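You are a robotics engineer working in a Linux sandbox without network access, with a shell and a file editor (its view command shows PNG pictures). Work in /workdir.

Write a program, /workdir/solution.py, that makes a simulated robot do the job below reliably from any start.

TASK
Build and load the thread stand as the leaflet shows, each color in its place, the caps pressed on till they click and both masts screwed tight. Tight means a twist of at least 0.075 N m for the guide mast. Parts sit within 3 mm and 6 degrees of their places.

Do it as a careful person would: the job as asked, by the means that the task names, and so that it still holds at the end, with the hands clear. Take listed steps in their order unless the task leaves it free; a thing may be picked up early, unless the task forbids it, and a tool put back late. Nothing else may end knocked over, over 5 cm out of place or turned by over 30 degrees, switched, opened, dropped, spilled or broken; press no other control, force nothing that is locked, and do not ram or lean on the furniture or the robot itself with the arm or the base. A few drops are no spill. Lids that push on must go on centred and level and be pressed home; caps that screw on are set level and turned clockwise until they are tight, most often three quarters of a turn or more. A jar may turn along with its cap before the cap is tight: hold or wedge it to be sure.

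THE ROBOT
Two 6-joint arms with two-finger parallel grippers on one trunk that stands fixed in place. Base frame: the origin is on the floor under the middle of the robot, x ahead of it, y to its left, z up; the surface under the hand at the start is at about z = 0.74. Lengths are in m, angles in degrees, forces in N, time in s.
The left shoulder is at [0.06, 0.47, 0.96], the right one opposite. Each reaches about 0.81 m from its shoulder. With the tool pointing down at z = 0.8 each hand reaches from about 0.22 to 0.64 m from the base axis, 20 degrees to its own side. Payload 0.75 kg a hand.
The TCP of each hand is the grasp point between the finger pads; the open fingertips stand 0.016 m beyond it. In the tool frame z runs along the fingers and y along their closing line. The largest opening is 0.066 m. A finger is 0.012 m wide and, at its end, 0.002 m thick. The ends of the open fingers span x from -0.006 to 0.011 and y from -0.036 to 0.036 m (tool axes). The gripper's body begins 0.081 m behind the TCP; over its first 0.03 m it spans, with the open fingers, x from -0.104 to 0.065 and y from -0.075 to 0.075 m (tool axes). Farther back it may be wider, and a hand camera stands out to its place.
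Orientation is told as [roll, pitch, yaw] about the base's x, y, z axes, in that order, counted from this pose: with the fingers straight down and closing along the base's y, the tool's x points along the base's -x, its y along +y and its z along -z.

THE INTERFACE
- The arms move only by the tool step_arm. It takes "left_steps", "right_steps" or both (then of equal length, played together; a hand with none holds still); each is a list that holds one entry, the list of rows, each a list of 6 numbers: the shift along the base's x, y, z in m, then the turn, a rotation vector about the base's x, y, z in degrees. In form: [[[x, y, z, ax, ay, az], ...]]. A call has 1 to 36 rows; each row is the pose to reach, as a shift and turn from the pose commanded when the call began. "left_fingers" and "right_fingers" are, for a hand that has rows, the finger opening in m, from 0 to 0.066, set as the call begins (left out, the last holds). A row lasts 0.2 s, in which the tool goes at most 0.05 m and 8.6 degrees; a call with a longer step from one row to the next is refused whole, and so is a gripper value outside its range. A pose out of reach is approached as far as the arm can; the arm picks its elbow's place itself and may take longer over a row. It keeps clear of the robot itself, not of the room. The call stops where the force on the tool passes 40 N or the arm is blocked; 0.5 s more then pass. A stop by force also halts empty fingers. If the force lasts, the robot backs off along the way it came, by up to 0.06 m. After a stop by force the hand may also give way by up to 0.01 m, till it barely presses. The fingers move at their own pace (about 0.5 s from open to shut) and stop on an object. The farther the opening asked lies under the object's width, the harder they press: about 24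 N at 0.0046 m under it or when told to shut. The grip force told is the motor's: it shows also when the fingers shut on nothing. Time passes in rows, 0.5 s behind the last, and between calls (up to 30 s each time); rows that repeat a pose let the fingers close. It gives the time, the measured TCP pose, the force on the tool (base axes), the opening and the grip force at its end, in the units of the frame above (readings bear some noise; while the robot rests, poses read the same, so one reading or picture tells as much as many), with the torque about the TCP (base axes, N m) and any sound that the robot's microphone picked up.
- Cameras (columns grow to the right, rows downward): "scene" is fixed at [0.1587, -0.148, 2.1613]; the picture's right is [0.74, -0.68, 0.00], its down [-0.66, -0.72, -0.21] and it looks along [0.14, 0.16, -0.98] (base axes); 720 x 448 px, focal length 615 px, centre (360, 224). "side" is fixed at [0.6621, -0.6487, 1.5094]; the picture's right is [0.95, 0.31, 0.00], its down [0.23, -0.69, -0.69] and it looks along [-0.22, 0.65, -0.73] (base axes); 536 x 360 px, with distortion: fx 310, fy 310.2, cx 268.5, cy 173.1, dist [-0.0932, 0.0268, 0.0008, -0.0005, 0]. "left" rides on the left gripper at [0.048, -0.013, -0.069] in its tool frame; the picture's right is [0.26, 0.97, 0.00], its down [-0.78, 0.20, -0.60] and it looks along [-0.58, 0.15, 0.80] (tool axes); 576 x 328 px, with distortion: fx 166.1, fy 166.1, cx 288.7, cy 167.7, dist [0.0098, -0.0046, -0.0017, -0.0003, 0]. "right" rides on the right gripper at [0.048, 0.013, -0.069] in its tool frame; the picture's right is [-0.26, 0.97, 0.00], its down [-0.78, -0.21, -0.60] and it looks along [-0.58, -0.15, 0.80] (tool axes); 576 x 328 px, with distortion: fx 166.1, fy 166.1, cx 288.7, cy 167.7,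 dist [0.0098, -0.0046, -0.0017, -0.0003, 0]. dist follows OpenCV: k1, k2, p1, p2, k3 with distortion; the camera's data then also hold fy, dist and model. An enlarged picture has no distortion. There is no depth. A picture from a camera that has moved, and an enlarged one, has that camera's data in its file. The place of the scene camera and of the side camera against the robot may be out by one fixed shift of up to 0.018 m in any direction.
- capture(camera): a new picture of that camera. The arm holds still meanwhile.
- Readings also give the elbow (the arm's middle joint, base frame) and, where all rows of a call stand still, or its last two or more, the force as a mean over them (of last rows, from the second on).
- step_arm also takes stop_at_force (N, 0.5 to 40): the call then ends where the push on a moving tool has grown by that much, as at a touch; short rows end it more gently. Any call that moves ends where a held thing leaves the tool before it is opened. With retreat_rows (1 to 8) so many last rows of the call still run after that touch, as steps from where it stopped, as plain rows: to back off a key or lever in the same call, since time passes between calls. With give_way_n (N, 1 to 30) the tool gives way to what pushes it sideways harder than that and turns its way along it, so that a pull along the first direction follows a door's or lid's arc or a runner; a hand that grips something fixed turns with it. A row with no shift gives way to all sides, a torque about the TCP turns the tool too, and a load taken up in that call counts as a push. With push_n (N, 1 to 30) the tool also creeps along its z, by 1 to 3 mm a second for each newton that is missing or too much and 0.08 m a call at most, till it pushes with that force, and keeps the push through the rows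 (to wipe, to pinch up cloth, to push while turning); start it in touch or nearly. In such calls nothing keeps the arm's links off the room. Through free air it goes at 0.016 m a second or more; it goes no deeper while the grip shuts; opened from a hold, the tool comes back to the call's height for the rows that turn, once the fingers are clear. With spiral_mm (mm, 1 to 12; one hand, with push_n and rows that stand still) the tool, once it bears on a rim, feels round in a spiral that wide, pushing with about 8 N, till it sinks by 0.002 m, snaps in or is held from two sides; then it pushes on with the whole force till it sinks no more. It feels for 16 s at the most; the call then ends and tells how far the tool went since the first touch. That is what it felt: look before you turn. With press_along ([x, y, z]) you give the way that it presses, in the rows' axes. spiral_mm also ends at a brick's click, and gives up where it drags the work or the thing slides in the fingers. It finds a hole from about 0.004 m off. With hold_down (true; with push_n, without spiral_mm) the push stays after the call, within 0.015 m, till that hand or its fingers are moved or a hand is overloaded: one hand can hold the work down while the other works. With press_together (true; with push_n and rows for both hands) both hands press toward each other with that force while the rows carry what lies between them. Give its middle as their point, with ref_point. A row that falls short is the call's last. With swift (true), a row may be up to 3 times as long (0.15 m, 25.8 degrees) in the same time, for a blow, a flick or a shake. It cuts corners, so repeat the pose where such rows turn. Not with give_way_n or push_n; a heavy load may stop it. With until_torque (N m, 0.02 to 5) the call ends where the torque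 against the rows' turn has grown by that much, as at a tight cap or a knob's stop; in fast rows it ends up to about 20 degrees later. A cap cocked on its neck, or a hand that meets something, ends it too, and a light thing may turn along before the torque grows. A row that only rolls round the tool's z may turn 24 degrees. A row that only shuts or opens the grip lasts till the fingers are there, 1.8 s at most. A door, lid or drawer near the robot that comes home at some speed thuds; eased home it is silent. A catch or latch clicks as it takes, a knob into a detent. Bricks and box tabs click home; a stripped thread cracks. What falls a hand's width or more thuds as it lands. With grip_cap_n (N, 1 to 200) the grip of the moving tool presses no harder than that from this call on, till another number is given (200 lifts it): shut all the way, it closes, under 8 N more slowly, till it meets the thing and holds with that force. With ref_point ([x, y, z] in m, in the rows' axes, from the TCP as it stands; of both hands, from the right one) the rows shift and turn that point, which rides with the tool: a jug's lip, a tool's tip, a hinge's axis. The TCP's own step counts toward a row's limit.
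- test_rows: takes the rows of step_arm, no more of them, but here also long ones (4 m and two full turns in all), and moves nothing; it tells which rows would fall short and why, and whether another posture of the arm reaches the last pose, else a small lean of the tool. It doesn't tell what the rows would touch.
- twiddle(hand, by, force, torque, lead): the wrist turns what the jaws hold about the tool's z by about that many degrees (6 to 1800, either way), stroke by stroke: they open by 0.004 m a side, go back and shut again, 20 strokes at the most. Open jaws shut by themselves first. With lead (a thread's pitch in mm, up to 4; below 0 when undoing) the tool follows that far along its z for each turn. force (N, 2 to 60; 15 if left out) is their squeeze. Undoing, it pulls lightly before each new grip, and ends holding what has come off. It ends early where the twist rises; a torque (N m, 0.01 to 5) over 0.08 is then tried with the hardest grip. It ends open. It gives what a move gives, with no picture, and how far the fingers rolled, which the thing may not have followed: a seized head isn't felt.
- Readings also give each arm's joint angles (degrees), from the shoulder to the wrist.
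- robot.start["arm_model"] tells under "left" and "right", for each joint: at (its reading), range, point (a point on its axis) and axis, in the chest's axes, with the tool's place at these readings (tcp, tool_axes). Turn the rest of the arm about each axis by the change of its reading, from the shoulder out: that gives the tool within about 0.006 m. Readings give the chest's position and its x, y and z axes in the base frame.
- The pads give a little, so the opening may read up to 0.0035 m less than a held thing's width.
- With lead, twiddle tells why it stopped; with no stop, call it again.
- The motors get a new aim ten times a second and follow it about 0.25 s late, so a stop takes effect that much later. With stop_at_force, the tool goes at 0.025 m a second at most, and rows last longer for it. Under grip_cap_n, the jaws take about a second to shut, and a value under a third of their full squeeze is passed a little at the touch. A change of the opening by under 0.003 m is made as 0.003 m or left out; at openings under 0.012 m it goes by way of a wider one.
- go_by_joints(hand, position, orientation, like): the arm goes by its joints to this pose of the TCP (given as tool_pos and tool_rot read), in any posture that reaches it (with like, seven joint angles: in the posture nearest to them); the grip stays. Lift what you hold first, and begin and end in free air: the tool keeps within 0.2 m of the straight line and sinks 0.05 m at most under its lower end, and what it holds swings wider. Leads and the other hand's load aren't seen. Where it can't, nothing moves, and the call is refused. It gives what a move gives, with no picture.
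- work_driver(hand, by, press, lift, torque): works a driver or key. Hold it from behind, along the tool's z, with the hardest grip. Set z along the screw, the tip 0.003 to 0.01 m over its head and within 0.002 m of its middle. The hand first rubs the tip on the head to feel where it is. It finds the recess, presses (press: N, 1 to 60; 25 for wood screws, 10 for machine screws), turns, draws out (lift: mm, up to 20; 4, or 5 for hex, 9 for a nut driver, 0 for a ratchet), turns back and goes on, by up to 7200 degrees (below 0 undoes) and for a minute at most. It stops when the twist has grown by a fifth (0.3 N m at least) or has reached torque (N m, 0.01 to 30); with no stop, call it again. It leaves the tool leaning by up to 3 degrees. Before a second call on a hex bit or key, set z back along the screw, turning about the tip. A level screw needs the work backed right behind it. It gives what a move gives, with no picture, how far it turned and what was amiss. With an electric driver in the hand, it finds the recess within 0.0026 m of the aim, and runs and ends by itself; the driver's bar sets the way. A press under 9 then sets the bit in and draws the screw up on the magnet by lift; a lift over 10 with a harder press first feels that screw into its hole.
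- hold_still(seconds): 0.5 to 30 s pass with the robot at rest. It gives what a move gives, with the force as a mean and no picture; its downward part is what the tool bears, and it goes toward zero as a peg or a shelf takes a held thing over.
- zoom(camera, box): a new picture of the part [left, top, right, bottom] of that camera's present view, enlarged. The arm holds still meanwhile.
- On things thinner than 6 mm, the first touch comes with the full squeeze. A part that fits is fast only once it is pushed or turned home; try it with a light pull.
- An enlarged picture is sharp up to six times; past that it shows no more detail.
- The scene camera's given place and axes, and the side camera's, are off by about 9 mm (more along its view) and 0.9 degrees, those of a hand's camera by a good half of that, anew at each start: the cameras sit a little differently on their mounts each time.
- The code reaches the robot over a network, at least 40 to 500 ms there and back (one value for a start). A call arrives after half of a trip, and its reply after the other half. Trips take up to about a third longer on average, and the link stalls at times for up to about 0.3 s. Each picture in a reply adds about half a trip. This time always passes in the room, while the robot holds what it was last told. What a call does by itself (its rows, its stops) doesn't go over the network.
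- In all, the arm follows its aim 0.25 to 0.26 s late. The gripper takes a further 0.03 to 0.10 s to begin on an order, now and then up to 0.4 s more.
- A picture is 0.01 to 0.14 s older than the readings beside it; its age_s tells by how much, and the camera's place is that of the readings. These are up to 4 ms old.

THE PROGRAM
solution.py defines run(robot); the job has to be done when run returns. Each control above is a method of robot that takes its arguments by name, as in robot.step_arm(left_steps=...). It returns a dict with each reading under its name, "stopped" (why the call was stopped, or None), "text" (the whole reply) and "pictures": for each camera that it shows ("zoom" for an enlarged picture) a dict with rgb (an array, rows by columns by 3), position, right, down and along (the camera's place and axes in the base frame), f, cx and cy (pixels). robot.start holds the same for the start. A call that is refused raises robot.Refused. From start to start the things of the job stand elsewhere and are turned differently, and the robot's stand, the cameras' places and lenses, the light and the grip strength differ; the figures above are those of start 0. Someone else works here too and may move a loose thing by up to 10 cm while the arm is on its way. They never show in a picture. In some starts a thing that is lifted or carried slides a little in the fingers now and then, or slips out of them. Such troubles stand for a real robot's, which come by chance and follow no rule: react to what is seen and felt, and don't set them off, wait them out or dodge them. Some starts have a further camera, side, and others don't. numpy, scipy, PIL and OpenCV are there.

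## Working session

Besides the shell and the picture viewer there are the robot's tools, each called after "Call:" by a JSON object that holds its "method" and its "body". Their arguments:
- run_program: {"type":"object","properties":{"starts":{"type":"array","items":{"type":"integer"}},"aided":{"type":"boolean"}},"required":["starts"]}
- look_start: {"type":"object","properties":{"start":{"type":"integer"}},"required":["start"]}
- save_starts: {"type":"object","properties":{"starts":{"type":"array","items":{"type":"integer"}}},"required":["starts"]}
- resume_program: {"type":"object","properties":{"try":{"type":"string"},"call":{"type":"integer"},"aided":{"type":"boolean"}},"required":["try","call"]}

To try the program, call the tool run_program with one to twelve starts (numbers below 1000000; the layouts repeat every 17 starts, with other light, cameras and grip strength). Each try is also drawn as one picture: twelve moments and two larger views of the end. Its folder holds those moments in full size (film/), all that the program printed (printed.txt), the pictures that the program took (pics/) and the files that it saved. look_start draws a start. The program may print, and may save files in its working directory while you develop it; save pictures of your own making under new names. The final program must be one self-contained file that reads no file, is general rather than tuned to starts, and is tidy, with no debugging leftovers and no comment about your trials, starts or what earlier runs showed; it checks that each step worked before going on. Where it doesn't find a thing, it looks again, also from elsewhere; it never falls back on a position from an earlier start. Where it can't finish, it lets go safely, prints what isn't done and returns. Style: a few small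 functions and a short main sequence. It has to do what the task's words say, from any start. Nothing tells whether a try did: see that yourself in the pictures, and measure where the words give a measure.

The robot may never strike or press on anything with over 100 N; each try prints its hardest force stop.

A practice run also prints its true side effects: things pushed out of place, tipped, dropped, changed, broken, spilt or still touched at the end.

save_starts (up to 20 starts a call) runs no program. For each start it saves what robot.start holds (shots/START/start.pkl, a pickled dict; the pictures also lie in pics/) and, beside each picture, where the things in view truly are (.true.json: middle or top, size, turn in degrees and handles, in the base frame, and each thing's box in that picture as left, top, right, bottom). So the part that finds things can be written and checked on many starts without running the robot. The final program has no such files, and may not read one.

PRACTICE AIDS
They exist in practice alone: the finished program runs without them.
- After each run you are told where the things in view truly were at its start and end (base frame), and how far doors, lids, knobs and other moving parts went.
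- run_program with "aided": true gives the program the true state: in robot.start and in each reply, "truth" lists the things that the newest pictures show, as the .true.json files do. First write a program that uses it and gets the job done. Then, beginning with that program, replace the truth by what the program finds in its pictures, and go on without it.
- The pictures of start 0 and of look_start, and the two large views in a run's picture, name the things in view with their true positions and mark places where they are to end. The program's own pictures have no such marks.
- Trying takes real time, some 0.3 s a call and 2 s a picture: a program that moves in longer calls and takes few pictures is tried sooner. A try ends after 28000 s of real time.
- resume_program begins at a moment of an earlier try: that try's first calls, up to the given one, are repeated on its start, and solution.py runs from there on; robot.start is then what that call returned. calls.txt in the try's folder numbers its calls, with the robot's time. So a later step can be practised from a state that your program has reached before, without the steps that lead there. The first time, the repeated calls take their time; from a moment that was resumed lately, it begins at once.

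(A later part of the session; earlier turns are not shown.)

```bash
cd /workdir && wc -l src/*.py dev/*.py && cat src/10_geometry.py src/20_parts.py
```

```text
   205 src/10_geometry.py
    48 src/20_parts.py
    64 src/30_kinematics.py
   125 src/40_vision.py
   157 src/50_world.py
    36 src/55_survey.py
   109 src/60_robot.py
    81 src/65_motion.py
    38 src/70_plan.py
    21 src/75_handle.py
    15 dev/build.py
    38 dev/bundle.py
   936 dev/core.py
    26 dev/dims.py
    86 dev/lib0.py
    11 dev/mont.py
    10 dev/pics.py
    33 dev/replay.py
    49 dev/t_close.py
    23 dev/t_collect.py
    20 dev/t_jit.py
    68 dev/t_pin.py
    52 dev/trace.py
   141 dev/vis0.py
  2392 total
"""Builds and loads the thread stand.

Edge models of the parts are fitted to enlarged pictures. One Kalman filter turns these fits into the
places of all things and into the errors of the arms and cameras; the arms are steered by that estimate.
"""
from functools import lru_cache

import cv2
import numpy as np
from scipy.spatial.transform import Rotation

MM, DEG = 0.001, np.pi / 180
TABLE = 0.74
UP = np.array([0.0, 0.0, 1.0])
norm = np.linalg.norm


class Failed(Exception):
    """A step didn't work."""


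# ---------------------------------------------------------------- frames and solids

def frame(p=(0, 0, 0), R=np.eye(3)):
    T = np.eye(4)
    T[:3, :3], T[:3, 3] = R, p
    return T


def inv(T):
    return frame(-T[:3, :3].T @ T[:3, 3], T[:3, :3].T)


def put(T, points):
    return np.asarray(points) @ T[:3, :3].T + T[:3, 3]


def turn(vector):
    return cv2.Rodrigues(np.asarray(vector, float))[0]


def twist(x):
    return frame(x[:3], turn(x[3:6]))


def untwist(T):
    return np.r_[T[:3, 3], Rotation.from_matrix(T[:3, :3]).as_rotvec()]


def unit(v):
    return v / (norm(v, axis=-1, keepdims=True) + 1e-12)


def raised(T, height):
    return frame([0, 0, height]) @ T


def jacobian(f, x, columns=None, step=1e-5):
    value = f(x)
    J = np.zeros((len(value), len(x)))
    for i in range(len(x)) if columns is None else columns:
        nudged = x.copy()
        nudged[i] += step
        J[:, i] = (f(nudged) - value) / step
    return value, J


def circle(r, z, gap):
    a = np.linspace(0, 2 * np.pi, max(10, int(2 * np.pi * r / gap)), endpoint=False)
    return np.c_[r * np.cos(a), r * np.sin(a), z + 0 * a, -np.sin(a), np.cos(a), 0 * a]


class Lathe:
    """A solid turned about z, from its (radius, height) profile in mm, with bores (radius, height, chamfer)."""

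    def __init__(self, profile, bores=(), at=(0, 0, 0)):
        self.profile, self.bores = np.reshape(profile, (-1, 2)) * MM, np.reshape(bores, (-1, 3)) * MM
        self.at = np.array(at) * MM
        bands = np.c_[self.profile[:-1], self.profile[1:]]
        self.bands = bands[bands[:, 3] > bands[:, 1]]

    def edges(self, eye, gap):
        """Points and tangents of its circles and of its outline as seen from eye."""
        eye = eye - self.at
        found = [circle(r, z, gap) for r, z in self.profile]
        for r, z, chamfer in self.bores:
            mouth, throat = circle(r + abs(chamfer), z, gap), circle(r, z - chamfer, gap)
            throat[:, :3] += (eye - throat[:, :3]) * chamfer / (eye[2] - z + chamfer + 1e-9)
            found += [mouth, throat[norm(throat[:, :2], axis=1) < r + 0.7 * abs(chamfer)]]
        for r0, z0, r1, z1 in self.bands:
            cos = (r0 + (r1 - r0) / (z1 - z0) * (eye[2] - z0)) / (norm(eye[:2]) + 1e-9)
            if abs(cos) < 1 and z1 - z0 > 0.7 * gap:
                for a in np.arctan2(eye[1], eye[0]) + np.arccos(cos) * np.array([1, -1]):
                    out = np.array([np.cos(a), np.sin(a), 0])
                    found.append(along(r0 * out + z0 * UP, r1 * out + z1 * UP, gap))
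        return np.vstack(found) + np.r_[self.at, 0, 0, 0]

    def hides(self, eye, points, grow):
        """Which of the points lie behind it."""
        d, p = eye - points + 1e-9, points - self.at
        r0, z0, r1, z1 = self.bands.T[:, :, None]
        ta, tb = (z0 - grow - p[:, 2]) / d[:, 2], (z1 + grow - p[:, 2]) / d[:, 2]
        first, last = np.maximum(np.minimum(ta, tb), 0), np.minimum(np.maximum(ta, tb), 1)
        slope = (r1 - r0) / (z1 - z0)
        r, dr = r0 + grow + slope * (p[:, 2] - z0), slope * d[:, 2]
        a = d[:, 0] ** 2 + d[:, 1] ** 2 - dr ** 2
        b = p[:, 0] * d[:, 0] + p[:, 1] * d[:, 1] - r * dr
        c = p[:, 0] ** 2 + p[:, 1] ** 2 - r ** 2
        nearest = np.clip(-b / np.maximum(a, 1e-12), first, np.maximum(first, last))
        inside = np.min([a * t * t + 2 * b * t + c for t in (first, last, nearest)], 0) < 0
        return ((first < last) & inside).any(0)

    def distance(self, points):
        p = points - self.at
        r0, z0, r1, z1 = self.bands.T[:, :, None]
        z = np.clip(p[:, 2], z0, z1)
        out = np.hypot(p[:, 0], p[:, 1]) - r0 - (r1 - r0) * (z - z0) / (z1 - z0)
        return np.hypot(np.maximum(out, 0), p[:, 2] - z).min(0, initial=1.0)

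    def surface(self, gap):
        rings = [np.zeros((0, 3))]
        for r0, z0, r1, z1 in self.bands:
            a = np.linspace(0, 2 * np.pi, max(6, int(2 * np.pi * r0 / gap)), endpoint=False)
            for t in np.linspace(0, 1, 2 + int((z1 - z0) / gap)):
                r = r0 + t * (r1 - r0)
                rings.append(np.c_[r * np.cos(a), r * np.sin(a), z0 + t * (z1 - z0) + 0 * a])
        return np.vstack(rings) + self.at


class Wedge:
    """A solid between two upright rectangles (x0, x1, y0, y1, z) in mm."""

    def __init__(self, low, high):
        self.corners = np.array([[[[x, y, e[4]] for x in e[:2]] for y in e[2:4]] for e in (low, high)]) * MM
        faces = [np.take(self.corners, side, axis) for axis in range(3) for side in range(2)]
        normals = unit(np.array([np.cross(f[1, 1] - f[0, 0], f[1, 0] - f[0, 1]) for f in faces]))
        middles = np.array([f.mean((0, 1)) for f in faces])
        self.normals = normals * np.sign(((middles - middles.mean(0)) * normals).sum(1))[:, None]
        self.offsets = (self.normals * middles).sum(1)

    def edges(self, eye, gap):
        ends = [np.moveaxis(self.corners, axis, 2).reshape(4, 2, 3) for axis in range(3)]
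        return np.vstack([along(a, b, 1.5 * gap) for a, b in np.vstack(ends)])

    def hides(self, eye, points, grow):
        rate = (eye - points) @ self.normals.T + 1e-12
        t = (self.offsets + grow - points @ self.normals.T) / rate
        return np.where(rate < 0, t, 0).max(1, initial=0) < np.where(rate > 0, t, 1).min(1, initial=1)

    def distance(self, points):
        return norm(np.maximum(points @ self.normals.T - self.offsets, 0), axis=1)

    def surface(self, gap):
        grid = self.corners
        for axis in range(3):
            a, b = np.split(grid, 2, axis)
            steps = np.linspace(0, 1, 2 + int(norm(b - a, axis=-1).max() / gap))
            grid = np.concatenate([a + t * (b - a) for t in steps], axis)
        shell = np.ones(grid.shape[:3], bool)
        shell[1:-1, 1:-1, 1:-1] = False
        return grid[shell]


def box(x0, x1, y0, y1, z0, z1):
    return Wedge((x0, x1, y0, y1, z0), (x0, x1, y0, y1, z1))


def along(a, b, gap):
    n = max(1, int(norm(b - a) / gap + 0.3))
    return np.c_[a + np.outer((np.arange(n) + 0.5) / n, b - a), np.tile(unit(b - a), (n, 1))]


class Shape:
    """A union of solids."""

    def __init__(self, *solids):
        self.solids = solids
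        self.points = np.vstack([s.surface(9 * MM) for s in solids])
        self.middle = (self.points.min(0) + self.points.max(0)) / 2
        self.radius = norm(self.points - self.middle, axis=1).max()

    def hides(self, eye, points, grow=-0.15 * MM):
        return np.any([s.hides(eye, points, grow) for s in self.solids], 0)

    def edges(self, eye, gap):
        found = np.vstack([s.edges(eye, gap) for s in self.solids])
        found = found[~self.hides(eye, found[:, :3])]
        return found[:, :3], found[:, 3:]

    def distance(self, points):
        return np.min([s.distance(points) for s in self.solids], 0)


class Wire:
    """Bare edges, given by their ends in mm."""

    def __init__(self, lines):
        self.lines = np.array(lines) * MM
        self.points = self.lines.reshape(-1, 3)
        self.middle = self.points.mean(0)

    def edges(self, eye, gap):
        found = np.vstack([along(a, b, gap) for a, b in self.lines])
        return found[:, :3], found[:, 3:]


# ---------------------------------------------------------------- the parts, each with its origin under its middle

BASE_TOP = 21
CONE_HOLES = [(35, 70), (35, 0), (35, -70)]
SPOOL_HOLES = [(-35, 70), (-35, -70)]
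MAST_STUDS = [(35, 128), (35, -128)]
BOBBIN_STUD = (-35, 0)
BLOCK_HOLES = {'cone pin': [(25, 50), (25, 0), (25, -50)], 'spool pin': [(-25, 25), (-25, -25)]}

SHAPES = {
    'base': Shape(box(-69.8, 69.8, -149.8, 149.8, 1.8, BASE_TOP - 0.2),
                  *[Lathe([], [(4.2, BASE_TOP, 1.2)], (x, y, 0)) for x, y in CONE_HOLES + SPOOL_HOLES],
                  *[Lathe([(3, 0), (3, 13), (2, 14)], at=(x, y, BASE_TOP)) for x, y in MAST_STUDS],
                  Lathe([(2.8, 0), (2.8, 16), (1.8, 17)], at=(*BOBBIN_STUD, BASE_TOP))),
    'block': Shape(box(-50, 50, -75, 75, 0, 24),
                   *[Lathe([], [(5.6, 24, 0)], (x, y, 0)) for holes in BLOCK_HOLES.values() for x, y in holes]),
    'cone pin': Shape(Lathe([(2.8, 0), (4, 1.2), (4, 88.8), (2.8, 90)])),
    'spool pin': Shape(Lathe([(2.8, 0), (4, 1.2), (4, 65), (3, 65), (3, 75), (2, 76)])),
    'seat': Shape(Lathe([(23, 0), (23, 4), (12.5, 4), (8.85, 32)], [(4.25, 32, 0)])),
    'cone': Shape(Lathe([(21.4, 0), (21.6, 3.8), (16.5, 59.6), (13, 65), (8.65, 65), (8.05, 70)], [(5.85, 70, 0)])),
    'reel': Shape(Lathe([(17, 0), (17, 3), (15.7, 3), (15.7, 47), (17, 47), (17, 50)], [(4.3, 50, 1)])),
    'cap': Shape(Lathe([(18, 0), (18, 3), (8.5, 3), (8.5, 15), (7.5, 16)], [(3.2, 16, 0)])),
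    'bobbin': Shape(Lathe([(10.4, 0), (10.4, 0.8), (9.3, 0.8), (9.3, 10.9), (10.4, 10.9), (10.4, 11.7)], [(3.1, 11.7, 1)])),
    'mast': Shape(Lathe([(16, 0), (16, 13.4), (7, 18.8), (7, 160), (4, 160), (4, 173), (3, 174)], [(3.3, 0, -1)])),
    'guide': Shape(box(-11, 11, -142, 142, 0, 8.6), *[Lathe([], [(4.4, 8.6, 0.5)], (0, y, 0)) for _, y in MAST_STUDS],
                   *[Lathe([], [(2.85, 8.6, 0)], (0, y, 0)) for y in (-70, -35, 0, 35, 70)]),
    'leaflet': Shape(Wedge((0, 8, -215, 215, 0), (150, 158, -215, 215, 265))),
}

OPEN = 0.066
PALM = [box(-22, 22, -75, 75, -101, -74), box(-42, 14, -27, 27, -150, -100), box(-30, 30, -40, 40, -215, -140),
        box(-160, -40, -26, 26, -138, -82), box(20, 65, -28, 28, -97, -68)]


def fingers(width, sides=(1, -1)):
    """The solids of the fingers at this opening, in the tool's frame."""
    half = width / MM / 2
    cuts = [(-22, 22, 7.5, 27, -76), (-29, 28, 7, 27, -53), (-23, 26, 5.5, 27, -38), (-2.5, 8.5, 0, 2, 16)]
    return [Wedge(*[(x0, x1, s * (half + y0), s * (half + y1), z) for x0, x1, y0, y1, z in pair])
            for s in sides for pair in zip(cuts, cuts[1:])]


def finger_edges(width):
    """The edges of the fingertips that the hand's own camera sees."""
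    lines = [((-0.9, 0, 16), (8.9, 0, 16)), ((-0.9, 0, 16), (-9.5, 2.4, -8)), ((8.9, 2.1, 16), (13, 10.9, -4))]
    return Wire([[(x, s * (width / MM / 2 + y - 0.12), z) for x, y, z in line] for line in lines for s in (1, -1)])
```

```bash
cd /workdir && cat src/30_kinematics.py src/40_vision.py
```

```text
# ---------------------------------------------------------------- kinematics

SIDE = {'left': 1, 'right': -1}
OTHER = {'left': 'right', 'right': 'left'}
SHOULDER = {hand: np.array([0.06, 0.47 * side, 0.96]) for hand, side in SIDE.items()}
UPPER, FOREARM, WRIST = np.array([0.06, 0, 0.3]), 0.3, 0.1997
FLANGE = np.array([[0, 0, 1.0], [0, 1, 0], [-1, 0, 0]])
DOWN = np.diag([-1.0, 1, -1])
LIMITS = np.array([[-170, 170], [-95, 65], [36, 165], [-150, 150], [14, 118], [-168, 168]]) * DEG

# An arm's errors: joint zeros, their passing changes, the shoulder's place, link lengths, the camera's seat.
ZEROS, DRIFT, STAND, LINKS, SEAT = slice(0, 6), slice(6, 12), slice(12, 18), slice(18, 20), slice(20, 26)
DRIFT_SPREAD = np.array([0.04, 0.05, 0.06, 0.15, 0.15, 0.15]) * DEG
ARM_SPREAD = np.r_[np.array([1, 1, 1.2, 3, 3, 3]) * DEG, DRIFT_SPREAD, [8 * MM] * 3, [0.3 * DEG] * 3,
                   [1.5 * MM] * 2, [5 * MM] * 3, [0.4 * DEG] * 3]
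NO_ERRORS = np.zeros(len(ARM_SPREAD))


def about(axis, angle):
    return turn(np.eye(3)[axis] * angle)


def links(hand, q, errors=NO_ERRORS):
    """Elbow, wrist and tool pose at the joint readings q."""
    q = q + errors[ZEROS] + errors[DRIFT]
    R = turn(errors[STAND][3:]) @ about(2, q[0]) @ about(1, q[1])
    elbow = SHOULDER[hand] + errors[STAND][:3] + R @ (UPPER + errors[LINKS][0] * UP)
    R = R @ about(1, q[2] - np.pi / 2)
    wrist = elbow + R[:, 0] * (FOREARM + errors[LINKS][1])
    R = R @ about(0, q[3]) @ about(1, q[4]) @ about(0, q[5]) @ FLANGE
    return elbow, wrist, frame(wrist + WRIST * R[:, 2], R)


def forward(hand, q, errors=NO_ERRORS):
    return links(hand, q, errors)[2]


def backward(hand, T, errors=NO_ERRORS):
    """The joint readings for a tool pose; the arm is stretched if that is out of reach."""
    T = inv(frame(SHOULDER[hand] + errors[STAND][:3], turn(errors[STAND][3:]))) @ T
    w = T[:3, 3] - WRIST * T[:3, 2]
    elbow, forearm = UPPER + errors[LINKS][0] * UP, FOREARM + errors[LINKS][1]
    upper, crank = norm(elbow), np.arctan2(elbow[0], elbow[2])
    bend = np.arccos(np.clip((w @ w - upper ** 2 - forearm ** 2) / (2 * upper * forearm), -1, 1))
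    waist = np.arctan2(w[1], w[0])
    lean = np.arctan2(norm(w[:2]), w[2]) - np.arctan2(forearm * np.sin(bend), upper + forearm * np.cos(bend))
    M = (about(2, waist) @ about(1, lean + bend - np.pi / 2)).T @ T[:3, :3] @ FLANGE.T
    return np.array([waist, lean - crank, bend + crank, np.arctan2(M[1, 0], -M[2, 0]), np.arccos(np.clip(M[0, 0], -1, 1)),
                     np.arctan2(M[0, 1], M[0, 2])]) - errors[ZEROS] - errors[DRIFT]


def joint_room(q):
    return min((q - LIMITS[:, 0]).min(), (LIMITS[:, 1] - q).min())


def leaning(heading, tilt):
    """The tool's axes when it leans by tilt from straight down toward the heading."""
    return about(2, heading) @ about(1, -tilt) @ DOWN


def bearing(hand, p):
    return np.arctan2(p[1] - SHOULDER[hand][1], p[0] - SHOULDER[hand][0])


# ---------------------------------------------------------------- pictures

def camera_pose(picture):
    U, _, V = np.linalg.svd(np.c_[picture['right'], picture['down'], picture['along']])
    return frame(picture['position'], U @ V)


class View:
    """A picture without distortion; poses given to it are in the camera's frame."""

    def __init__(self, camera, picture):
        self.camera, self.f = camera, picture['f']
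        self.centre = np.array([picture['cx'], picture['cy']]) - 0.5
        self.rgb = picture['rgb']
        self.lab = cv2.cvtColor(self.rgb.astype(np.float32) / 255, cv2.COLOR_RGB2Lab)
        self.size = np.array(self.rgb.shape[1::-1])
        self.tensors = {}

    def pixels(self, points):
        return self.centre + self.f * points[..., :2] / np.maximum(points[..., 2:], 1e-3)

    def shows(self, uv):
        return (uv > 3).all(-1) & (uv < self.size - 4).all(-1)

    def contrast(self, uv, normals, blur):
        """The step in colour across the normals at the pixels uv (n, k, 2)."""
        if blur not in self.tensors:
            self.tensors[blur] = edge_tensor(self.lab, blur)
        xx, xy, yy = np.moveaxis(cv2.remap(self.tensors[blur], uv.astype(np.float32), None, cv2.INTER_LINEAR), 2, 0)
        nx, ny = np.moveaxis(normals, 2, 0)
        across = xx * nx * nx + 2 * xy * nx * ny + yy * ny * ny
        return np.sqrt(np.maximum(3 * across - 2 * (xx + yy), 0))

    def outline(self, shape, C, hiders=(), gap=4):
        """The shape's visible edge points, with their pixels and normals."""
        eye = inv(C)[:3, 3]
        points, tangents = shape.edges(eye, gap * norm(eye - shape.middle) / self.f)
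        seen = put(C, points)
        uv = self.pixels(seen)
        keep = (seen[:, 2] > 0.01) & self.shows(uv)
        for other, pose, grow in hiders:
            back = inv(pose)
            keep[keep] = ~other.hides(back[:3, 3], put(back, seen[keep]), grow)
        way = unit(self.pixels(put(C, points + 1e-4 * tangents)) - uv)
        return points[keep], uv[keep], np.c_[-way[:, 1], way[:, 0]][keep]

    def match(self, uv, normals, reach, blur):
        """The nearest clear edge along each normal, and a weight for it."""
        k = np.arange(-int(2 * reach) - 1, int(2 * reach) + 2) / 2
        e = self.contrast(uv[:, None] + k[:, None] * normals[:, None], normals[:, None], blur)
        inner = e[:, 1:-1]
        merit = np.minimum(inner, 10 + 0.2 * inner) * np.exp(-(k[1:-1] / reach) ** 2)
        merit *= (inner > e[:, :-2]) & (inner >= e[:, 2:])
        i, j = np.arange(len(uv)), merit.argmax(1) + 1
        a, b, c = e[i, j - 1], e[i, j], e[i, j + 1]
        found = merit.max(1) > 0
        offset = np.where(found, k[j] + 0.25 * (a - c) / np.minimum(a - 2 * b + c, -1e-6), 0)
        return uv + offset[:, None] * normals, found * np.clip((b - 1.5) / 5, 0, 1)

    def slide(self, uv, normals, spread):
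        """Merits and shifts of a whole outline whose place has this covariance in pixels."""
        reach = np.minimum(3.5 * np.sqrt(np.diag(spread)) + 2, 130)
        blur = 1.0 if reach.max() < 14 else 1.5 if reach.max() < 35 else 2.5
        shifts = np.stack(np.meshgrid(*[np.arange(-int(r / blur), int(r / blur) + 1) * blur for r in reach]), -1)
        flat, few = shifts.reshape(-1, 2), slice(None, None, 1 + len(uv) // 120)
        merit = np.minimum(self.contrast(uv[few, None] + flat, normals[few, None], blur), 10).mean(0)
        merit *= np.exp(-0.015 * (flat @ np.linalg.inv(spread + np.eye(2)) * flat).sum(1))
        merit = merit.reshape(shifts.shape[:2]).astype(np.float32)
        peaks = (merit == cv2.dilate(merit, np.ones((5, 5)))) & (merit >= 0.8 * merit.max())
        return zip(merit[peaks], shifts[peaks])


def edge_tensor(lab, blur):
    smooth = cv2.GaussianBlur(lab, (0, 0), blur) * np.float32([1, 1.5, 1.5]) * (blur / 13)
    gx, gy = cv2.Scharr(smooth, -1, 1, 0), cv2.Scharr(smooth, -1, 0, 1)
    return np.dstack([(gx * gx).sum(2), (gx * gy).sum(2), (gy * gy).sum(2)])


def pixel_slopes(view, C, points):
    """How the points' pixels move with a small twist of their frame: (n, 2, 6)."""
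    seen = put(C, points)
    moves = np.stack([np.broadcast_to(a, points.shape) for a in np.eye(3)] + [np.cross(a, points) for a in np.eye(3)], 1)
    moves = moves @ C[:3, :3].T
    slopes = (moves[..., :2] - moves[..., 2:] * (seen[:, :2] / seen[:, 2:])[:, None]) * view.f / seen[:, None, 2:]
    return slopes.transpose(0, 2, 1)


def refine(view, shape, C, prior, x, hiders, reaches):
    """Pulls the pose C @ twist(x) onto the edges. Gives x, the picture's information and the share that fits."""
    for reach in reaches:
        points, uv, normals = view.outline(shape, C @ twist(x), hiders)
        if len(points) < 12:
            return x, np.zeros((6, 6)), 0.0
        edge, weight = view.match(uv, normals, reach, 1.5 if reach > 4 else 1.0)
        J = (pixel_slopes(view, C @ twist(x), points) * normals[:, :, None]).sum(1)
        off, step = ((edge - uv) * normals).sum(1), np.zeros(6)
        for scale in (0.7, 0.4, 0.3, 0.3):
            w = weight / (1 + ((off - J @ step) / (scale * reach)) ** 2)
            H = J.T @ (J * w[:, None])
            step = np.linalg.solve(H + prior, J.T @ (w * off) - prior @ x)
        x = untwist(twist(x) @ twist(step))
    return x, H, np.mean(weight * (abs(off - J @ step) < 1))


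def fit(view, shape, C, spread, hiders=()):
    """Fits a shape that is expected at the pose C with this covariance; as refine, but searches first."""
    points, uv, normals = view.outline(shape, C, hiders)
    if len(points) < 12:
        return np.zeros(6), np.zeros((6, 6)), 0.0
    slopes = pixel_slopes(view, C, points)
    J, prior = slopes.mean(0), np.linalg.inv(spread)
    gain = spread @ J.T @ np.linalg.inv(J @ spread @ J.T + 0.1 * np.eye(2))
    left = spread - gain @ J @ spread
    rest = np.sqrt(np.einsum('nai,ij,naj->n', slopes, left, slopes).mean())
    draws = np.random.default_rng(0).multivariate_normal(np.zeros(6), left, int(min(rest ** 2 / 2, 60)), check_valid='ignore')
    starts = []
    for x in np.vstack([np.zeros(6), draws]):
        uv, normals = view.outline(shape, C @ twist(x), hiders)[1:]
        if len(uv) >= 12:
            starts += [(merit, x + gain @ shift) for merit, shift in view.slide(uv, normals, J @ spread @ J.T)]
    reaches = [r for r in (10, 7, 5) if r < 2.5 * rest] + [3, 2.5, 2, 2]
    fits = [refine(view, shape, C, prior, x, hiders, reaches)
            for _, x in sorted(starts, key=lambda s: -s[0])[:3 + len(draws) // 6]]
    return max(fits, key=lambda f: f[2] * np.exp(-0.01 * f[0] @ prior @ f[0]))
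```

```bash
cd /workdir && cat src/50_world.py src/55_survey.py
```

```text
# ---------------------------------------------------------------- the estimate of arms, cameras and things

def spread(flat, height, tilt, yaw=0.01):
    """Standard deviations of a pose, from mm and degrees."""
    return np.r_[np.array([flat, flat, height]) * MM, np.array([tilt, tilt, yaw]) * DEG]


class Thing:
    """Its pose is kept in the frame of its carrier: a hand's name, another thing, or None for the room."""

    def __init__(self, kind, pose, at, carrier):
        self.kind, self.shape, self.pose, self.at, self.carrier = kind, SHAPES[kind], pose, at, carrier
        self.colour, self.done = None, False

    def __str__(self):
        return f'{self.colour} {self.kind}' if self.colour else self.kind


class World:
    """An extended Kalman filter."""

    def __init__(self, scene_pose):
        self.x, self.P = np.zeros(0), np.zeros((0, 0))
        self.arm = {hand: self.extend(ARM_SPREAD) for hand in SIDE}
        self.scene, self.scene_pose = self.extend(spread(12, 16, 0.9, 0.9)), scene_pose
        self.q, self.width, self.mount, self.things = {}, {}, {}, []

    def extend(self, deviations):
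        at = np.arange(len(deviations)) + len(self.x)
        self.x, self.P = np.pad(self.x, (0, len(at))), np.pad(self.P, (0, len(at)))
        self.P[at, at] = deviations ** 2
        return at

    def add(self, kind, pose, deviations, carrier=None):
        self.things.append(Thing(kind, pose, self.extend(deviations), carrier))
        return self.things[-1]

    def all(self, kind):
        return [t for t in self.things if t.kind == kind]

    def tool(self, hand, x=None):
        return forward(hand, self.q[hand], (self.x if x is None else x)[self.arm[hand]])

    def camera(self, name, x=None):
        x = self.x if x is None else x
        if name == 'scene':
            return self.scene_pose @ twist(x[self.scene])
        return self.tool(name, x) @ self.mount[name] @ twist(x[self.arm[name]][SEAT])

    def own(self, thing, x=None):
        return thing.pose @ twist((self.x if x is None else x)[thing.at])

    def pose(self, item, x=None):
        if isinstance(item, Thing):
            return self.pose(item.carrier, x) @ self.own(item, x)
        return self.tool(item, x) if item else np.eye(4)

    def columns(self, *items):
        """The entries of the state that these things and cameras depend on."""
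        return set().union(*[{*i.at, *self.columns(i.carrier)} if isinstance(i, Thing) else self.arm.get(i, self.scene)
                             for i in items if i])

    def joints(self, hand, T):
        return backward(hand, T, self.x[self.arm[hand]])

    def moved(self, hand, q):
        """Takes new joint readings; the passing joint errors fade as the arm moves."""
        keep = np.exp(-abs(q - self.q.get(hand, q)).max() / (25 * DEG))
        at = self.arm[hand][DRIFT]
        self.x[at] *= keep
        self.P[at] *= keep
        self.P[:, at] *= keep
        self.P[at, at] += (1 - keep ** 2) * DRIFT_SPREAD ** 2
        self.q[hand] = q

    def loosen(self, thing, deviations):
        self.P[thing.at, thing.at] += deviations ** 2

    def reset(self, thing, pose, deviations, carrier=None):
        """Forgets where the thing was and starts from this pose."""
        thing.pose, thing.carrier = pose, carrier
        self.x[thing.at] = self.P[thing.at] = self.P[:, thing.at] = 0
        self.loosen(thing, deviations)

    def hand_over(self, thing, carrier, deviations):
        """Gives the thing, where it is, to another carrier, with some more doubt."""
        pose_of = lambda x: inv(self.pose(carrier, x)) @ self.pose(thing, x)
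        pose, F = pose_of(self.x), np.eye(len(self.x))
        F[thing.at] = jacobian(lambda x: untwist(inv(pose) @ pose_of(x)), self.x, self.columns(thing, carrier))[1]
        self.P = F @ self.P @ F.T
        thing.pose, thing.carrier, self.x[thing.at] = pose, carrier, 0
        self.loosen(thing, deviations)

    def update(self, measure, columns, H, h):
        """Takes a measurement of measure(x) in information form: matrix H and vector h."""
        x = self.x
        for _ in range(2):
            value, G = jacobian(measure, x, columns)
            K = self.P @ G.T @ np.linalg.inv(np.eye(len(H)) + H @ G @ self.P @ G.T)
            x = self.x + K @ (h - H @ (value + G @ (self.x - x)))
        P = self.P - K @ H @ G @ self.P
        self.x, self.P = x, (P + P.T) / 2

    def insist(self, measure, items, deviations):
        """Takes the knowledge that measure(x) is about zero."""
        self.update(measure, self.columns(*items), np.diag(np.asarray(deviations) ** -2.0), np.zeros(len(deviations)))

    def hand_shape(self, hand):
        return hand_shape(round(self.width[hand], 3))

    def hiders(self, camera, thing):
        """All that may stand between the camera and the thing."""
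        back = inv(self.camera(camera))
        found = [(t.shape, back @ self.pose(t), 0.5 * MM) for t in self.things if t is not thing]
        for hand in SIDE:
            shape = finger_shape(round(self.width[hand], 3)) if hand == camera else self.hand_shape(hand)
            found.append((shape, back @ self.tool(hand), 1.5 * MM))
        return found

    def expected(self, camera, pose_of, items):
        """A pose in the camera's frame, its covariance, and its deviation as a function of the state."""
        C = inv(self.camera(camera)) @ pose_of(self.x)
        deviation = lambda x: untwist(inv(self.camera(camera, x) @ C) @ pose_of(x))
        _, G = jacobian(deviation, self.x, self.columns(camera, *items))
        return C, G @ self.P @ G.T, deviation

    def observe(self, view, shape, pose_of, items, hiders, least):
        """Fits a shape in the view and, if at least this share of it fits, takes the fit in."""
        C, S, deviation = self.expected(view.camera, pose_of, items)
        ray = put(inv(C), [0, 0, 0]) - shape.middle
        floor = np.diag(spread(0.08, 0.08, 0.1, 0.1) ** 2)
        floor[:3, :3] += np.outer(ray, ray) * 0.003 ** 2
        x, H, share = fit(view, shape, C, S + floor, hiders)
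        surprise = np.sqrt(x @ np.linalg.solve(S + floor, x))
        trace('see', view, shape, C, x, hiders, share, surprise, items)  # DEV
        if share < least or surprise > 6:
            return False
        soften = np.linalg.inv(np.eye(6) + H @ floor)
        self.update(deviation, self.columns(view.camera, *items), soften @ H,
                    soften @ (H @ x + np.linalg.solve(S + floor, x)))
        return True

    def see(self, view, thing, least=0.3):
        return self.observe(view, thing.shape, lambda x: self.pose(thing, x), [thing],
                            self.hiders(view.camera, thing), least)


@lru_cache(None)
def finger_shape(width):
    return Shape(*fingers(width))


@lru_cache(None)
def hand_shape(width):
    return Shape(*PALM, *fingers(width))


# ---------------------------------------------------------------- finding things from above

CELL = 2 * MM
GRID = np.stack(np.meshgrid(np.arange(0.14, 1.1, CELL), np.arange(-0.8, 0.8, CELL), [0.0], indexing='ij'), -1)[:, :, 0]


class Scan:
    """Slides outlines over the table, as one view shows it."""

    def __init__(self, view, camera):
        self.view, self.back = view, inv(camera)
        self.layer = lru_cache(150)(self.layer)

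    def layer(self, height, way):
        """The contrast of level edges that run this way, at this height over each cell."""
        uv = self.view.pixels(put(self.back, GRID + height * UP).astype(np.float32))
        tangent = unit(self.back[:2, :3] @ [np.cos(way), np.sin(way), 0])
        return np.minimum(self.view.contrast(uv, np.float32([[[-tangent[1], tangent[0]]]]), 2), 8)

    def candidates(self, shape, rests, count):
        """The best few places for the shape, which lies in one of the poses rests."""
        best, which = np.zeros(GRID.shape[:2], np.float32), np.zeros(GRID.shape[:2], int)
        for i, rest in enumerate(rests):
            points, tangents = shape.edges(put(inv(rest), 9 * UP), max(3 * MM, shape.radius / 12))
            merit = np.zeros_like(best)
            for p, t in zip(put(rest, points), tangents @ rest[:3, :3].T):
                way = round(np.arctan2(t[1], t[0]) / np.pi * 12) % 12 * np.pi / 12
                (dx, dy), (nx, ny) = np.round(p[:2] / CELL).astype(int), best.shape
                merit[max(-dx, 0):nx - max(dx, 0), max(-dy, 0):ny - max(dy, 0)] += \
                    self.layer(round(p[2] / 0.005) * 0.005, way)[max(dx, 0):nx + min(dx, 0), max(dy, 0):ny + min(dy, 0)]
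            which[merit / len(points) > best] = i
            best = np.maximum(best, merit / len(points))
        peaks = np.argwhere((best == cv2.dilate(best, np.ones((9, 9)))) & (best > 2))
        peaks = peaks[np.argsort(-best[tuple(peaks.T)])[:count]]
        return [(frame(GRID[i, j]) @ rests[which[i, j]], best[i, j]) for i, j in peaks]
```

```bash
cd /workdir && cat src/60_robot.py src/65_motion.py src/70_plan.py src/75_handle.py
```

```text
# ---------------------------------------------------------------- driving the robot

PLAY = np.array([0.17, 1.1, 0.4, 0.2, 0.25, 0.2]) * DEG   # friction holds a joint this far either side of its rest
SAG = np.array([0, -1.2, -0.35, 0, -0.1, 0]) * DEG        # the mean of command minus reading


class Rig:
    """The robot together with the estimate of its world."""

    def __init__(self, robot):
        self.robot, start = robot, robot.start
        self.lens = {name: start['pictures'][name] for name in ('scene', 'left', 'right')}
        self.world = World(camera_pose(self.lens['scene']))
        self.slack = {hand: np.zeros(6) for hand in SIDE}
        self.take(start)
        for hand in SIDE:
            self.world.mount[hand] = inv(forward(hand, self.world.q[hand])) @ camera_pose(self.lens[hand])

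    def take(self, reply):
        """Takes in the readings of a reply."""
        self.reading = reply
        for hand, side in SIDE.items():
            R = Rotation.from_euler('xyz', reply[hand + '_tool_rot'], degrees=True).as_matrix() @ DOWN
            coarse = np.delete(reply[hand + '_joint angles'], 2) * DEG * [-side, 1, 1, -side, 1, -side]
            self.world.moved(hand, polish(hand, frame(reply[hand + '_tool_pos'], R), coarse))
            self.world.width[hand] = reply[hand + '_width']
        return reply

    def call(self, tool, **arguments):
        try:
            return self.take(getattr(self.robot, tool)(**arguments))
        except self.robot.Refused as refusal:
            raise Failed(f'{tool} was refused: {refusal}')

    def drive(self, hand, path, width=None, pace=1.0, touching=False, **options):
        """Moves through joint readings, with the commands led by what friction will hold back."""
        world, commands = self.world, []
        at, slack = world.q[hand], self.slack[hand]
        before = at + SAG + slack
        for q in path:
            lead = np.where(abs(q - at) > 0.01 * DEG, np.sign(q - at) * PLAY, np.clip(slack, -PLAY, PLAY))
            first, last = at + SAG + slack, q + SAG + lead
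            if abs(lead - slack).max() > 0.3 * DEG and abs(q - at).max() < 6 * DEG:
                commands += list(np.linspace(first, at + SAG + lead, 1 + row_count(hand, first, at + SAG + lead, 1))[1:])
                first = commands[-1]
            commands += list(np.linspace(first, last, 1 + row_count(hand, first, last, pace))[1:])
            at, slack = q, lead
        commands.append(commands[-1])
        if width is not None:
            options[hand + '_fingers'] = float(width)
        for i in range(0, len(commands), 36):
            rows = [row(forward(hand, before), forward(hand, c)) for c in commands[i:i + 36]]
            reply = self.call('step_arm', **{hand + '_steps': [rows]}, **options)
            before = commands[i:i + 36][-1]
            lag = before - SAG - world.q[hand]
            trace('drive', hand, lag, at - world.q[hand], reply)  # DEV
            if reply['stopped'] or ('out of reach' in reply['text'] and abs(lag).max() > 4 * DEG):
                self.slack[hand] = np.zeros(6)
                raise Failed(f"the {hand} hand was stopped: {reply['stopped'] or 'out of reach'}")
        self.slack[hand] = lag if touching else slack
        return reply

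    def fingers(self, hand, width):
        """Sets the opening and gives the one that is reached."""
        self.call('step_arm', **{hand + '_steps': [[[0.0] * 6] * 3], hand + '_fingers': float(width)})
        return self.world.width[hand]

    def picture(self, camera, points=None, margin=0.0):
        """An enlarged picture around points of the world, or the whole view."""
        lens, world = self.lens[camera], self.world
        size = np.array(lens['rgb'].shape[1::-1])
        middle, half = size / 2, size / 2
        if points is not None:
            seen = put(inv(world.camera(camera)), points)
            depth = np.maximum(seen[:, 2:], 0.02)
            uv = np.array([lens['cx'], lens['cy']]) + lens['f'] * seen[:, :2] / depth
            low = np.clip((uv - lens['f'] * margin / depth).min(0), 0, size)
            high = np.clip((uv + lens['f'] * margin / depth).max(0), 0, size)
            half = size / 2 * np.clip(((high - low) / size).max(), 1 / 6, 1)
            middle = np.clip((low + high) / 2, half, size - half)
        corners = [int(round(v)) for v in np.r_[middle - half, middle + half]]
        picture = self.robot.zoom(camera=camera, box=corners)['pictures']['zoom']
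        if camera in SIDE:
            world.moved(camera, polish(camera, camera_pose(picture) @ inv(world.mount[camera]), world.q[camera]))
        return View(camera, picture)


def polish(hand, T, q):
    """The joints near q that give the pose T as read, which is finer than the angles as read."""
    scale = np.r_[[1 / (0.05 * MM)] * 3, [1 / (0.03 * DEG)] * 3]
    for _ in range(2):
        off, J = jacobian(lambda q: scale * untwist(inv(T) @ forward(hand, q)), q)
        q = q - np.linalg.solve(J.T @ J + np.eye(6) / DEG ** 2, J.T @ off)
    return q


def row(origin, T):
    turned = Rotation.from_matrix(T[:3, :3] @ origin[:3, :3].T).as_rotvec(degrees=True)
    return [float(v) for v in np.r_[T[:3, 3] - origin[:3, 3], turned]]


def row_count(hand, a, b, pace):
    poses = [forward(hand, q) for q in np.linspace(a, b, 7)]
    steps = np.array([untwist(inv(p) @ n) for p, n in zip(poses, poses[1:])]) * 6
    most = max(norm(steps[:, :3], axis=1).max() / 0.045, norm(steps[:, 3:], axis=1).max() / (8 * DEG),
               abs(b - a).max() / (10 * DEG))
    return int(most / pace) + 1


# ---------------------------------------------------------------- moving without touching anything

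PLATFORM = Shape(box(-400, 185, -620, 620, 760, 855),
                 *[Lathe([(120, 850), (85, 950), (85, 1050)], at=(60, 470 * side, 0)) for side in SIDE.values()])
SWING = np.array([0.25, 0.3, 0.3, 0.5, 0.5, 0.5]) * DEG   # a move that surely overcomes a joint's friction


def parked(hand):
    return np.array([-90 * SIDE[hand], -35, 130, 0, 85, 0]) * DEG


def obstacles(world, skip=()):
    """Shapes and poses of all that stands about."""
    return [(t.shape, world.pose(t)) for t in world.things if t.carrier not in SIDE and t not in skip] + [(PLATFORM, np.eye(4))]


def clearance(points, things):
    """How far the points stay from the table and the things, up to 5 cm."""
    least = min(0.05, points[:, 2].min() - TABLE)
    for shape, pose in things:
        near = ((points - put(pose, shape.middle)) ** 2).sum(1) < (shape.radius + max(least, 0)) ** 2
        if near.any():
            least = min(least, shape.distance(put(inv(pose), points[near])).min())
    return least


def line(world, hand, a, b, step=10 * MM):
    """Joint readings along the straight way between two tool poses."""
    way = untwist(inv(a) @ b)
    count = int(max(norm(way[:3]) / step, norm(way[3:]) / (3 * DEG))) + 1
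    return [world.joints(hand, a @ twist(way * (i + 1) / count)) for i in range(count)]


def glide(rig, hand, T, **options):
    return rig.drive(hand, line(rig.world, hand, rig.world.tool(hand), T), **options)


def travel(rig, hand, goal, width=None):
    """Goes to the joint readings goal, over the top of whatever stands in the way."""
    world = rig.world
    errors = world.x[world.arm[hand]]
    things = obstacles(world) + [(world.hand_shape(OTHER[hand]), world.tool(OTHER[hand]))]
    body = np.vstack([world.hand_shape(hand).points] +
                     [put(world.own(t), t.shape.points) for t in world.things if t.carrier == hand])
    poses = [forward(hand, q, errors) for q in (world.q[hand], goal)]
    routes = []
    for top in [0, *np.arange(min(T[2, 3] for T in poses) + 0.02, 1.25, 0.03)]:
        out, back = [[np.clip(q, *LIMITS.T) for q in line(world, hand, T, raised(T, max(top - T[2, 3], 0)), 0.02)]
                     for T in poses]
        across = np.linspace(out[-1], back[-1], 2 + int(abs(out[-1] - back[-1]).max() / (3 * DEG)))
        least = min(clearance(put(forward(hand, q, errors), body), things) for q in across)
        routes.append((least, out + back[::-1] + [goal]))
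        if least > 0.03:
            break
    least, path = max(routes, key=lambda r: r[0])
    if least < 0.01:
        raise Failed(f'no free way for the {hand} hand')
    rig.drive(hand, path, width)


def settle(rig, hand, T, point, within):
    """Comes down to the pose T, anew till the point of the tool misses its place sideways by less than within."""
    world = rig.world
    q = world.joints(hand, T)
    descent = q - world.joints(hand, raised(T, 8 * MM))
    for patience in np.linspace(1, 2, 8):
        rig.drive(hand, [q - np.copysign(np.maximum(abs(descent), SWING), descent), q])
        miss = put(world.tool(hand), point) - put(T, point)
        trace('settle', hand, miss / MM, untwist(inv(T) @ world.tool(hand))[3:] / DEG)  # DEV
        if norm(miss[:2]) < within * patience and abs(miss[2]) < 2 * MM:
            return


def look(rig, camera, things, points=None, margin=8 * MM, least=0.45):
    """Takes a picture of the things, or of these points of them, and tells for each whether it was found."""
    world = rig.world
    if points is None:
        points = np.vstack([put(world.pose(t), t.shape.points) for t in things])
    view = rig.picture(camera, points, margin)
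    return [world.see(view, t, least) for t in things]

# ---------------------------------------------------------------- choosing grips

PAD = np.array([4, 0, 9]) * MM
SPINS = np.arange(0, 360, 10) * DEG
# For each kind: the heights at which it is gripped, its width there, and the opening to pass over it, in mm.
GRIPS = {'cone pin': ((78,), 8, 26), 'spool pin': ((60,), 8, 26), 'seat': ((21,), 20.5, 40), 'cone': ((52,), 34.5, 54),
         'reel': ((38,), 31.5, 52), 'cap': ((12,), 17, 36), 'bobbin': ((10,), 20.8, 38), 'mast': ((140, 110, 80), 14, 36)}


def spun(pose, angle):
    return pose @ frame(R=about(2, angle))


def grip_pose(height, tilt):
    """The tool's pose in the frame of a thing that it holds at this height."""
    return frame(height * UP, leaning(0, tilt)) @ frame(-PAD)


def strain(world, hand, T, width, rise, things):
    """How awkward it is to come down by rise to the pose T; inf where that can't be done."""
    qs = [world.joints(hand, raised(T, height)) for height in (0, rise)]
    room = min(joint_room(q) for q in qs)
    if room < 0:
        return np.inf
    points = put(T, hand_shape(width).points)
    if clearance(points, things) < 1.5 * MM:
        return np.inf
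    gap = min(clearance(points + height * UP, things) for height in np.linspace(12 * MM, rise, 3))
    if gap < 3 * MM:
        return np.inf
    return (8 * MM / gap) ** 2 + (5 * DEG / (room + 4 * DEG)) ** 2 + 0.2 * (qs[0][3] ** 2 + qs[0][5] ** 2)


def best_spin(world, hand, pose, grip, width, rise, things):
    """The least strain and the tool's pose, with a round thing at this pose."""
    tools = [spun(pose, angle) @ grip for angle in SPINS]
    return min(((strain(world, hand, T, width, rise, things), T) for T in tools), key=lambda c: c[0])

# ---------------------------------------------------------------- picking and placing

def pick(rig, hand, thing, grip, T, rise):
    """Grips the thing with the tool at about T and lifts it."""
    world = rig.world
    _, girth, opening = GRIPS[thing.kind]
    relative = inv(world.pose(thing)) @ T
    above = lambda height: raised(world.pose(thing) @ relative, height)
    travel(rig, hand, world.joints(hand, above(0.05)), opening * MM)
    if not look(rig, hand, [thing], margin=15 * MM)[0]:
        raise Failed(f'the {thing} is not where it was')
    glide(rig, hand, above(0.015))
    look(rig, hand, [thing])
    settle(rig, hand, above(0), PAD, 1 * MM)
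    width = rig.fingers(hand, 0)
    trace('grip', thing, width / MM, rig.reading[hand + '_gripper_force'])  # DEV
    world.hand_over(thing, hand, spread(1.5, 1, 1.5))
    glide(rig, hand, raised(world.tool(hand), rise))
    look(rig, hand, [thing])
    trace('held', untwist(grip @ world.own(thing))[:3] / MM, untwist(grip @ world.own(thing))[3:] / DEG, world.width[hand] / MM)  # DEV
```

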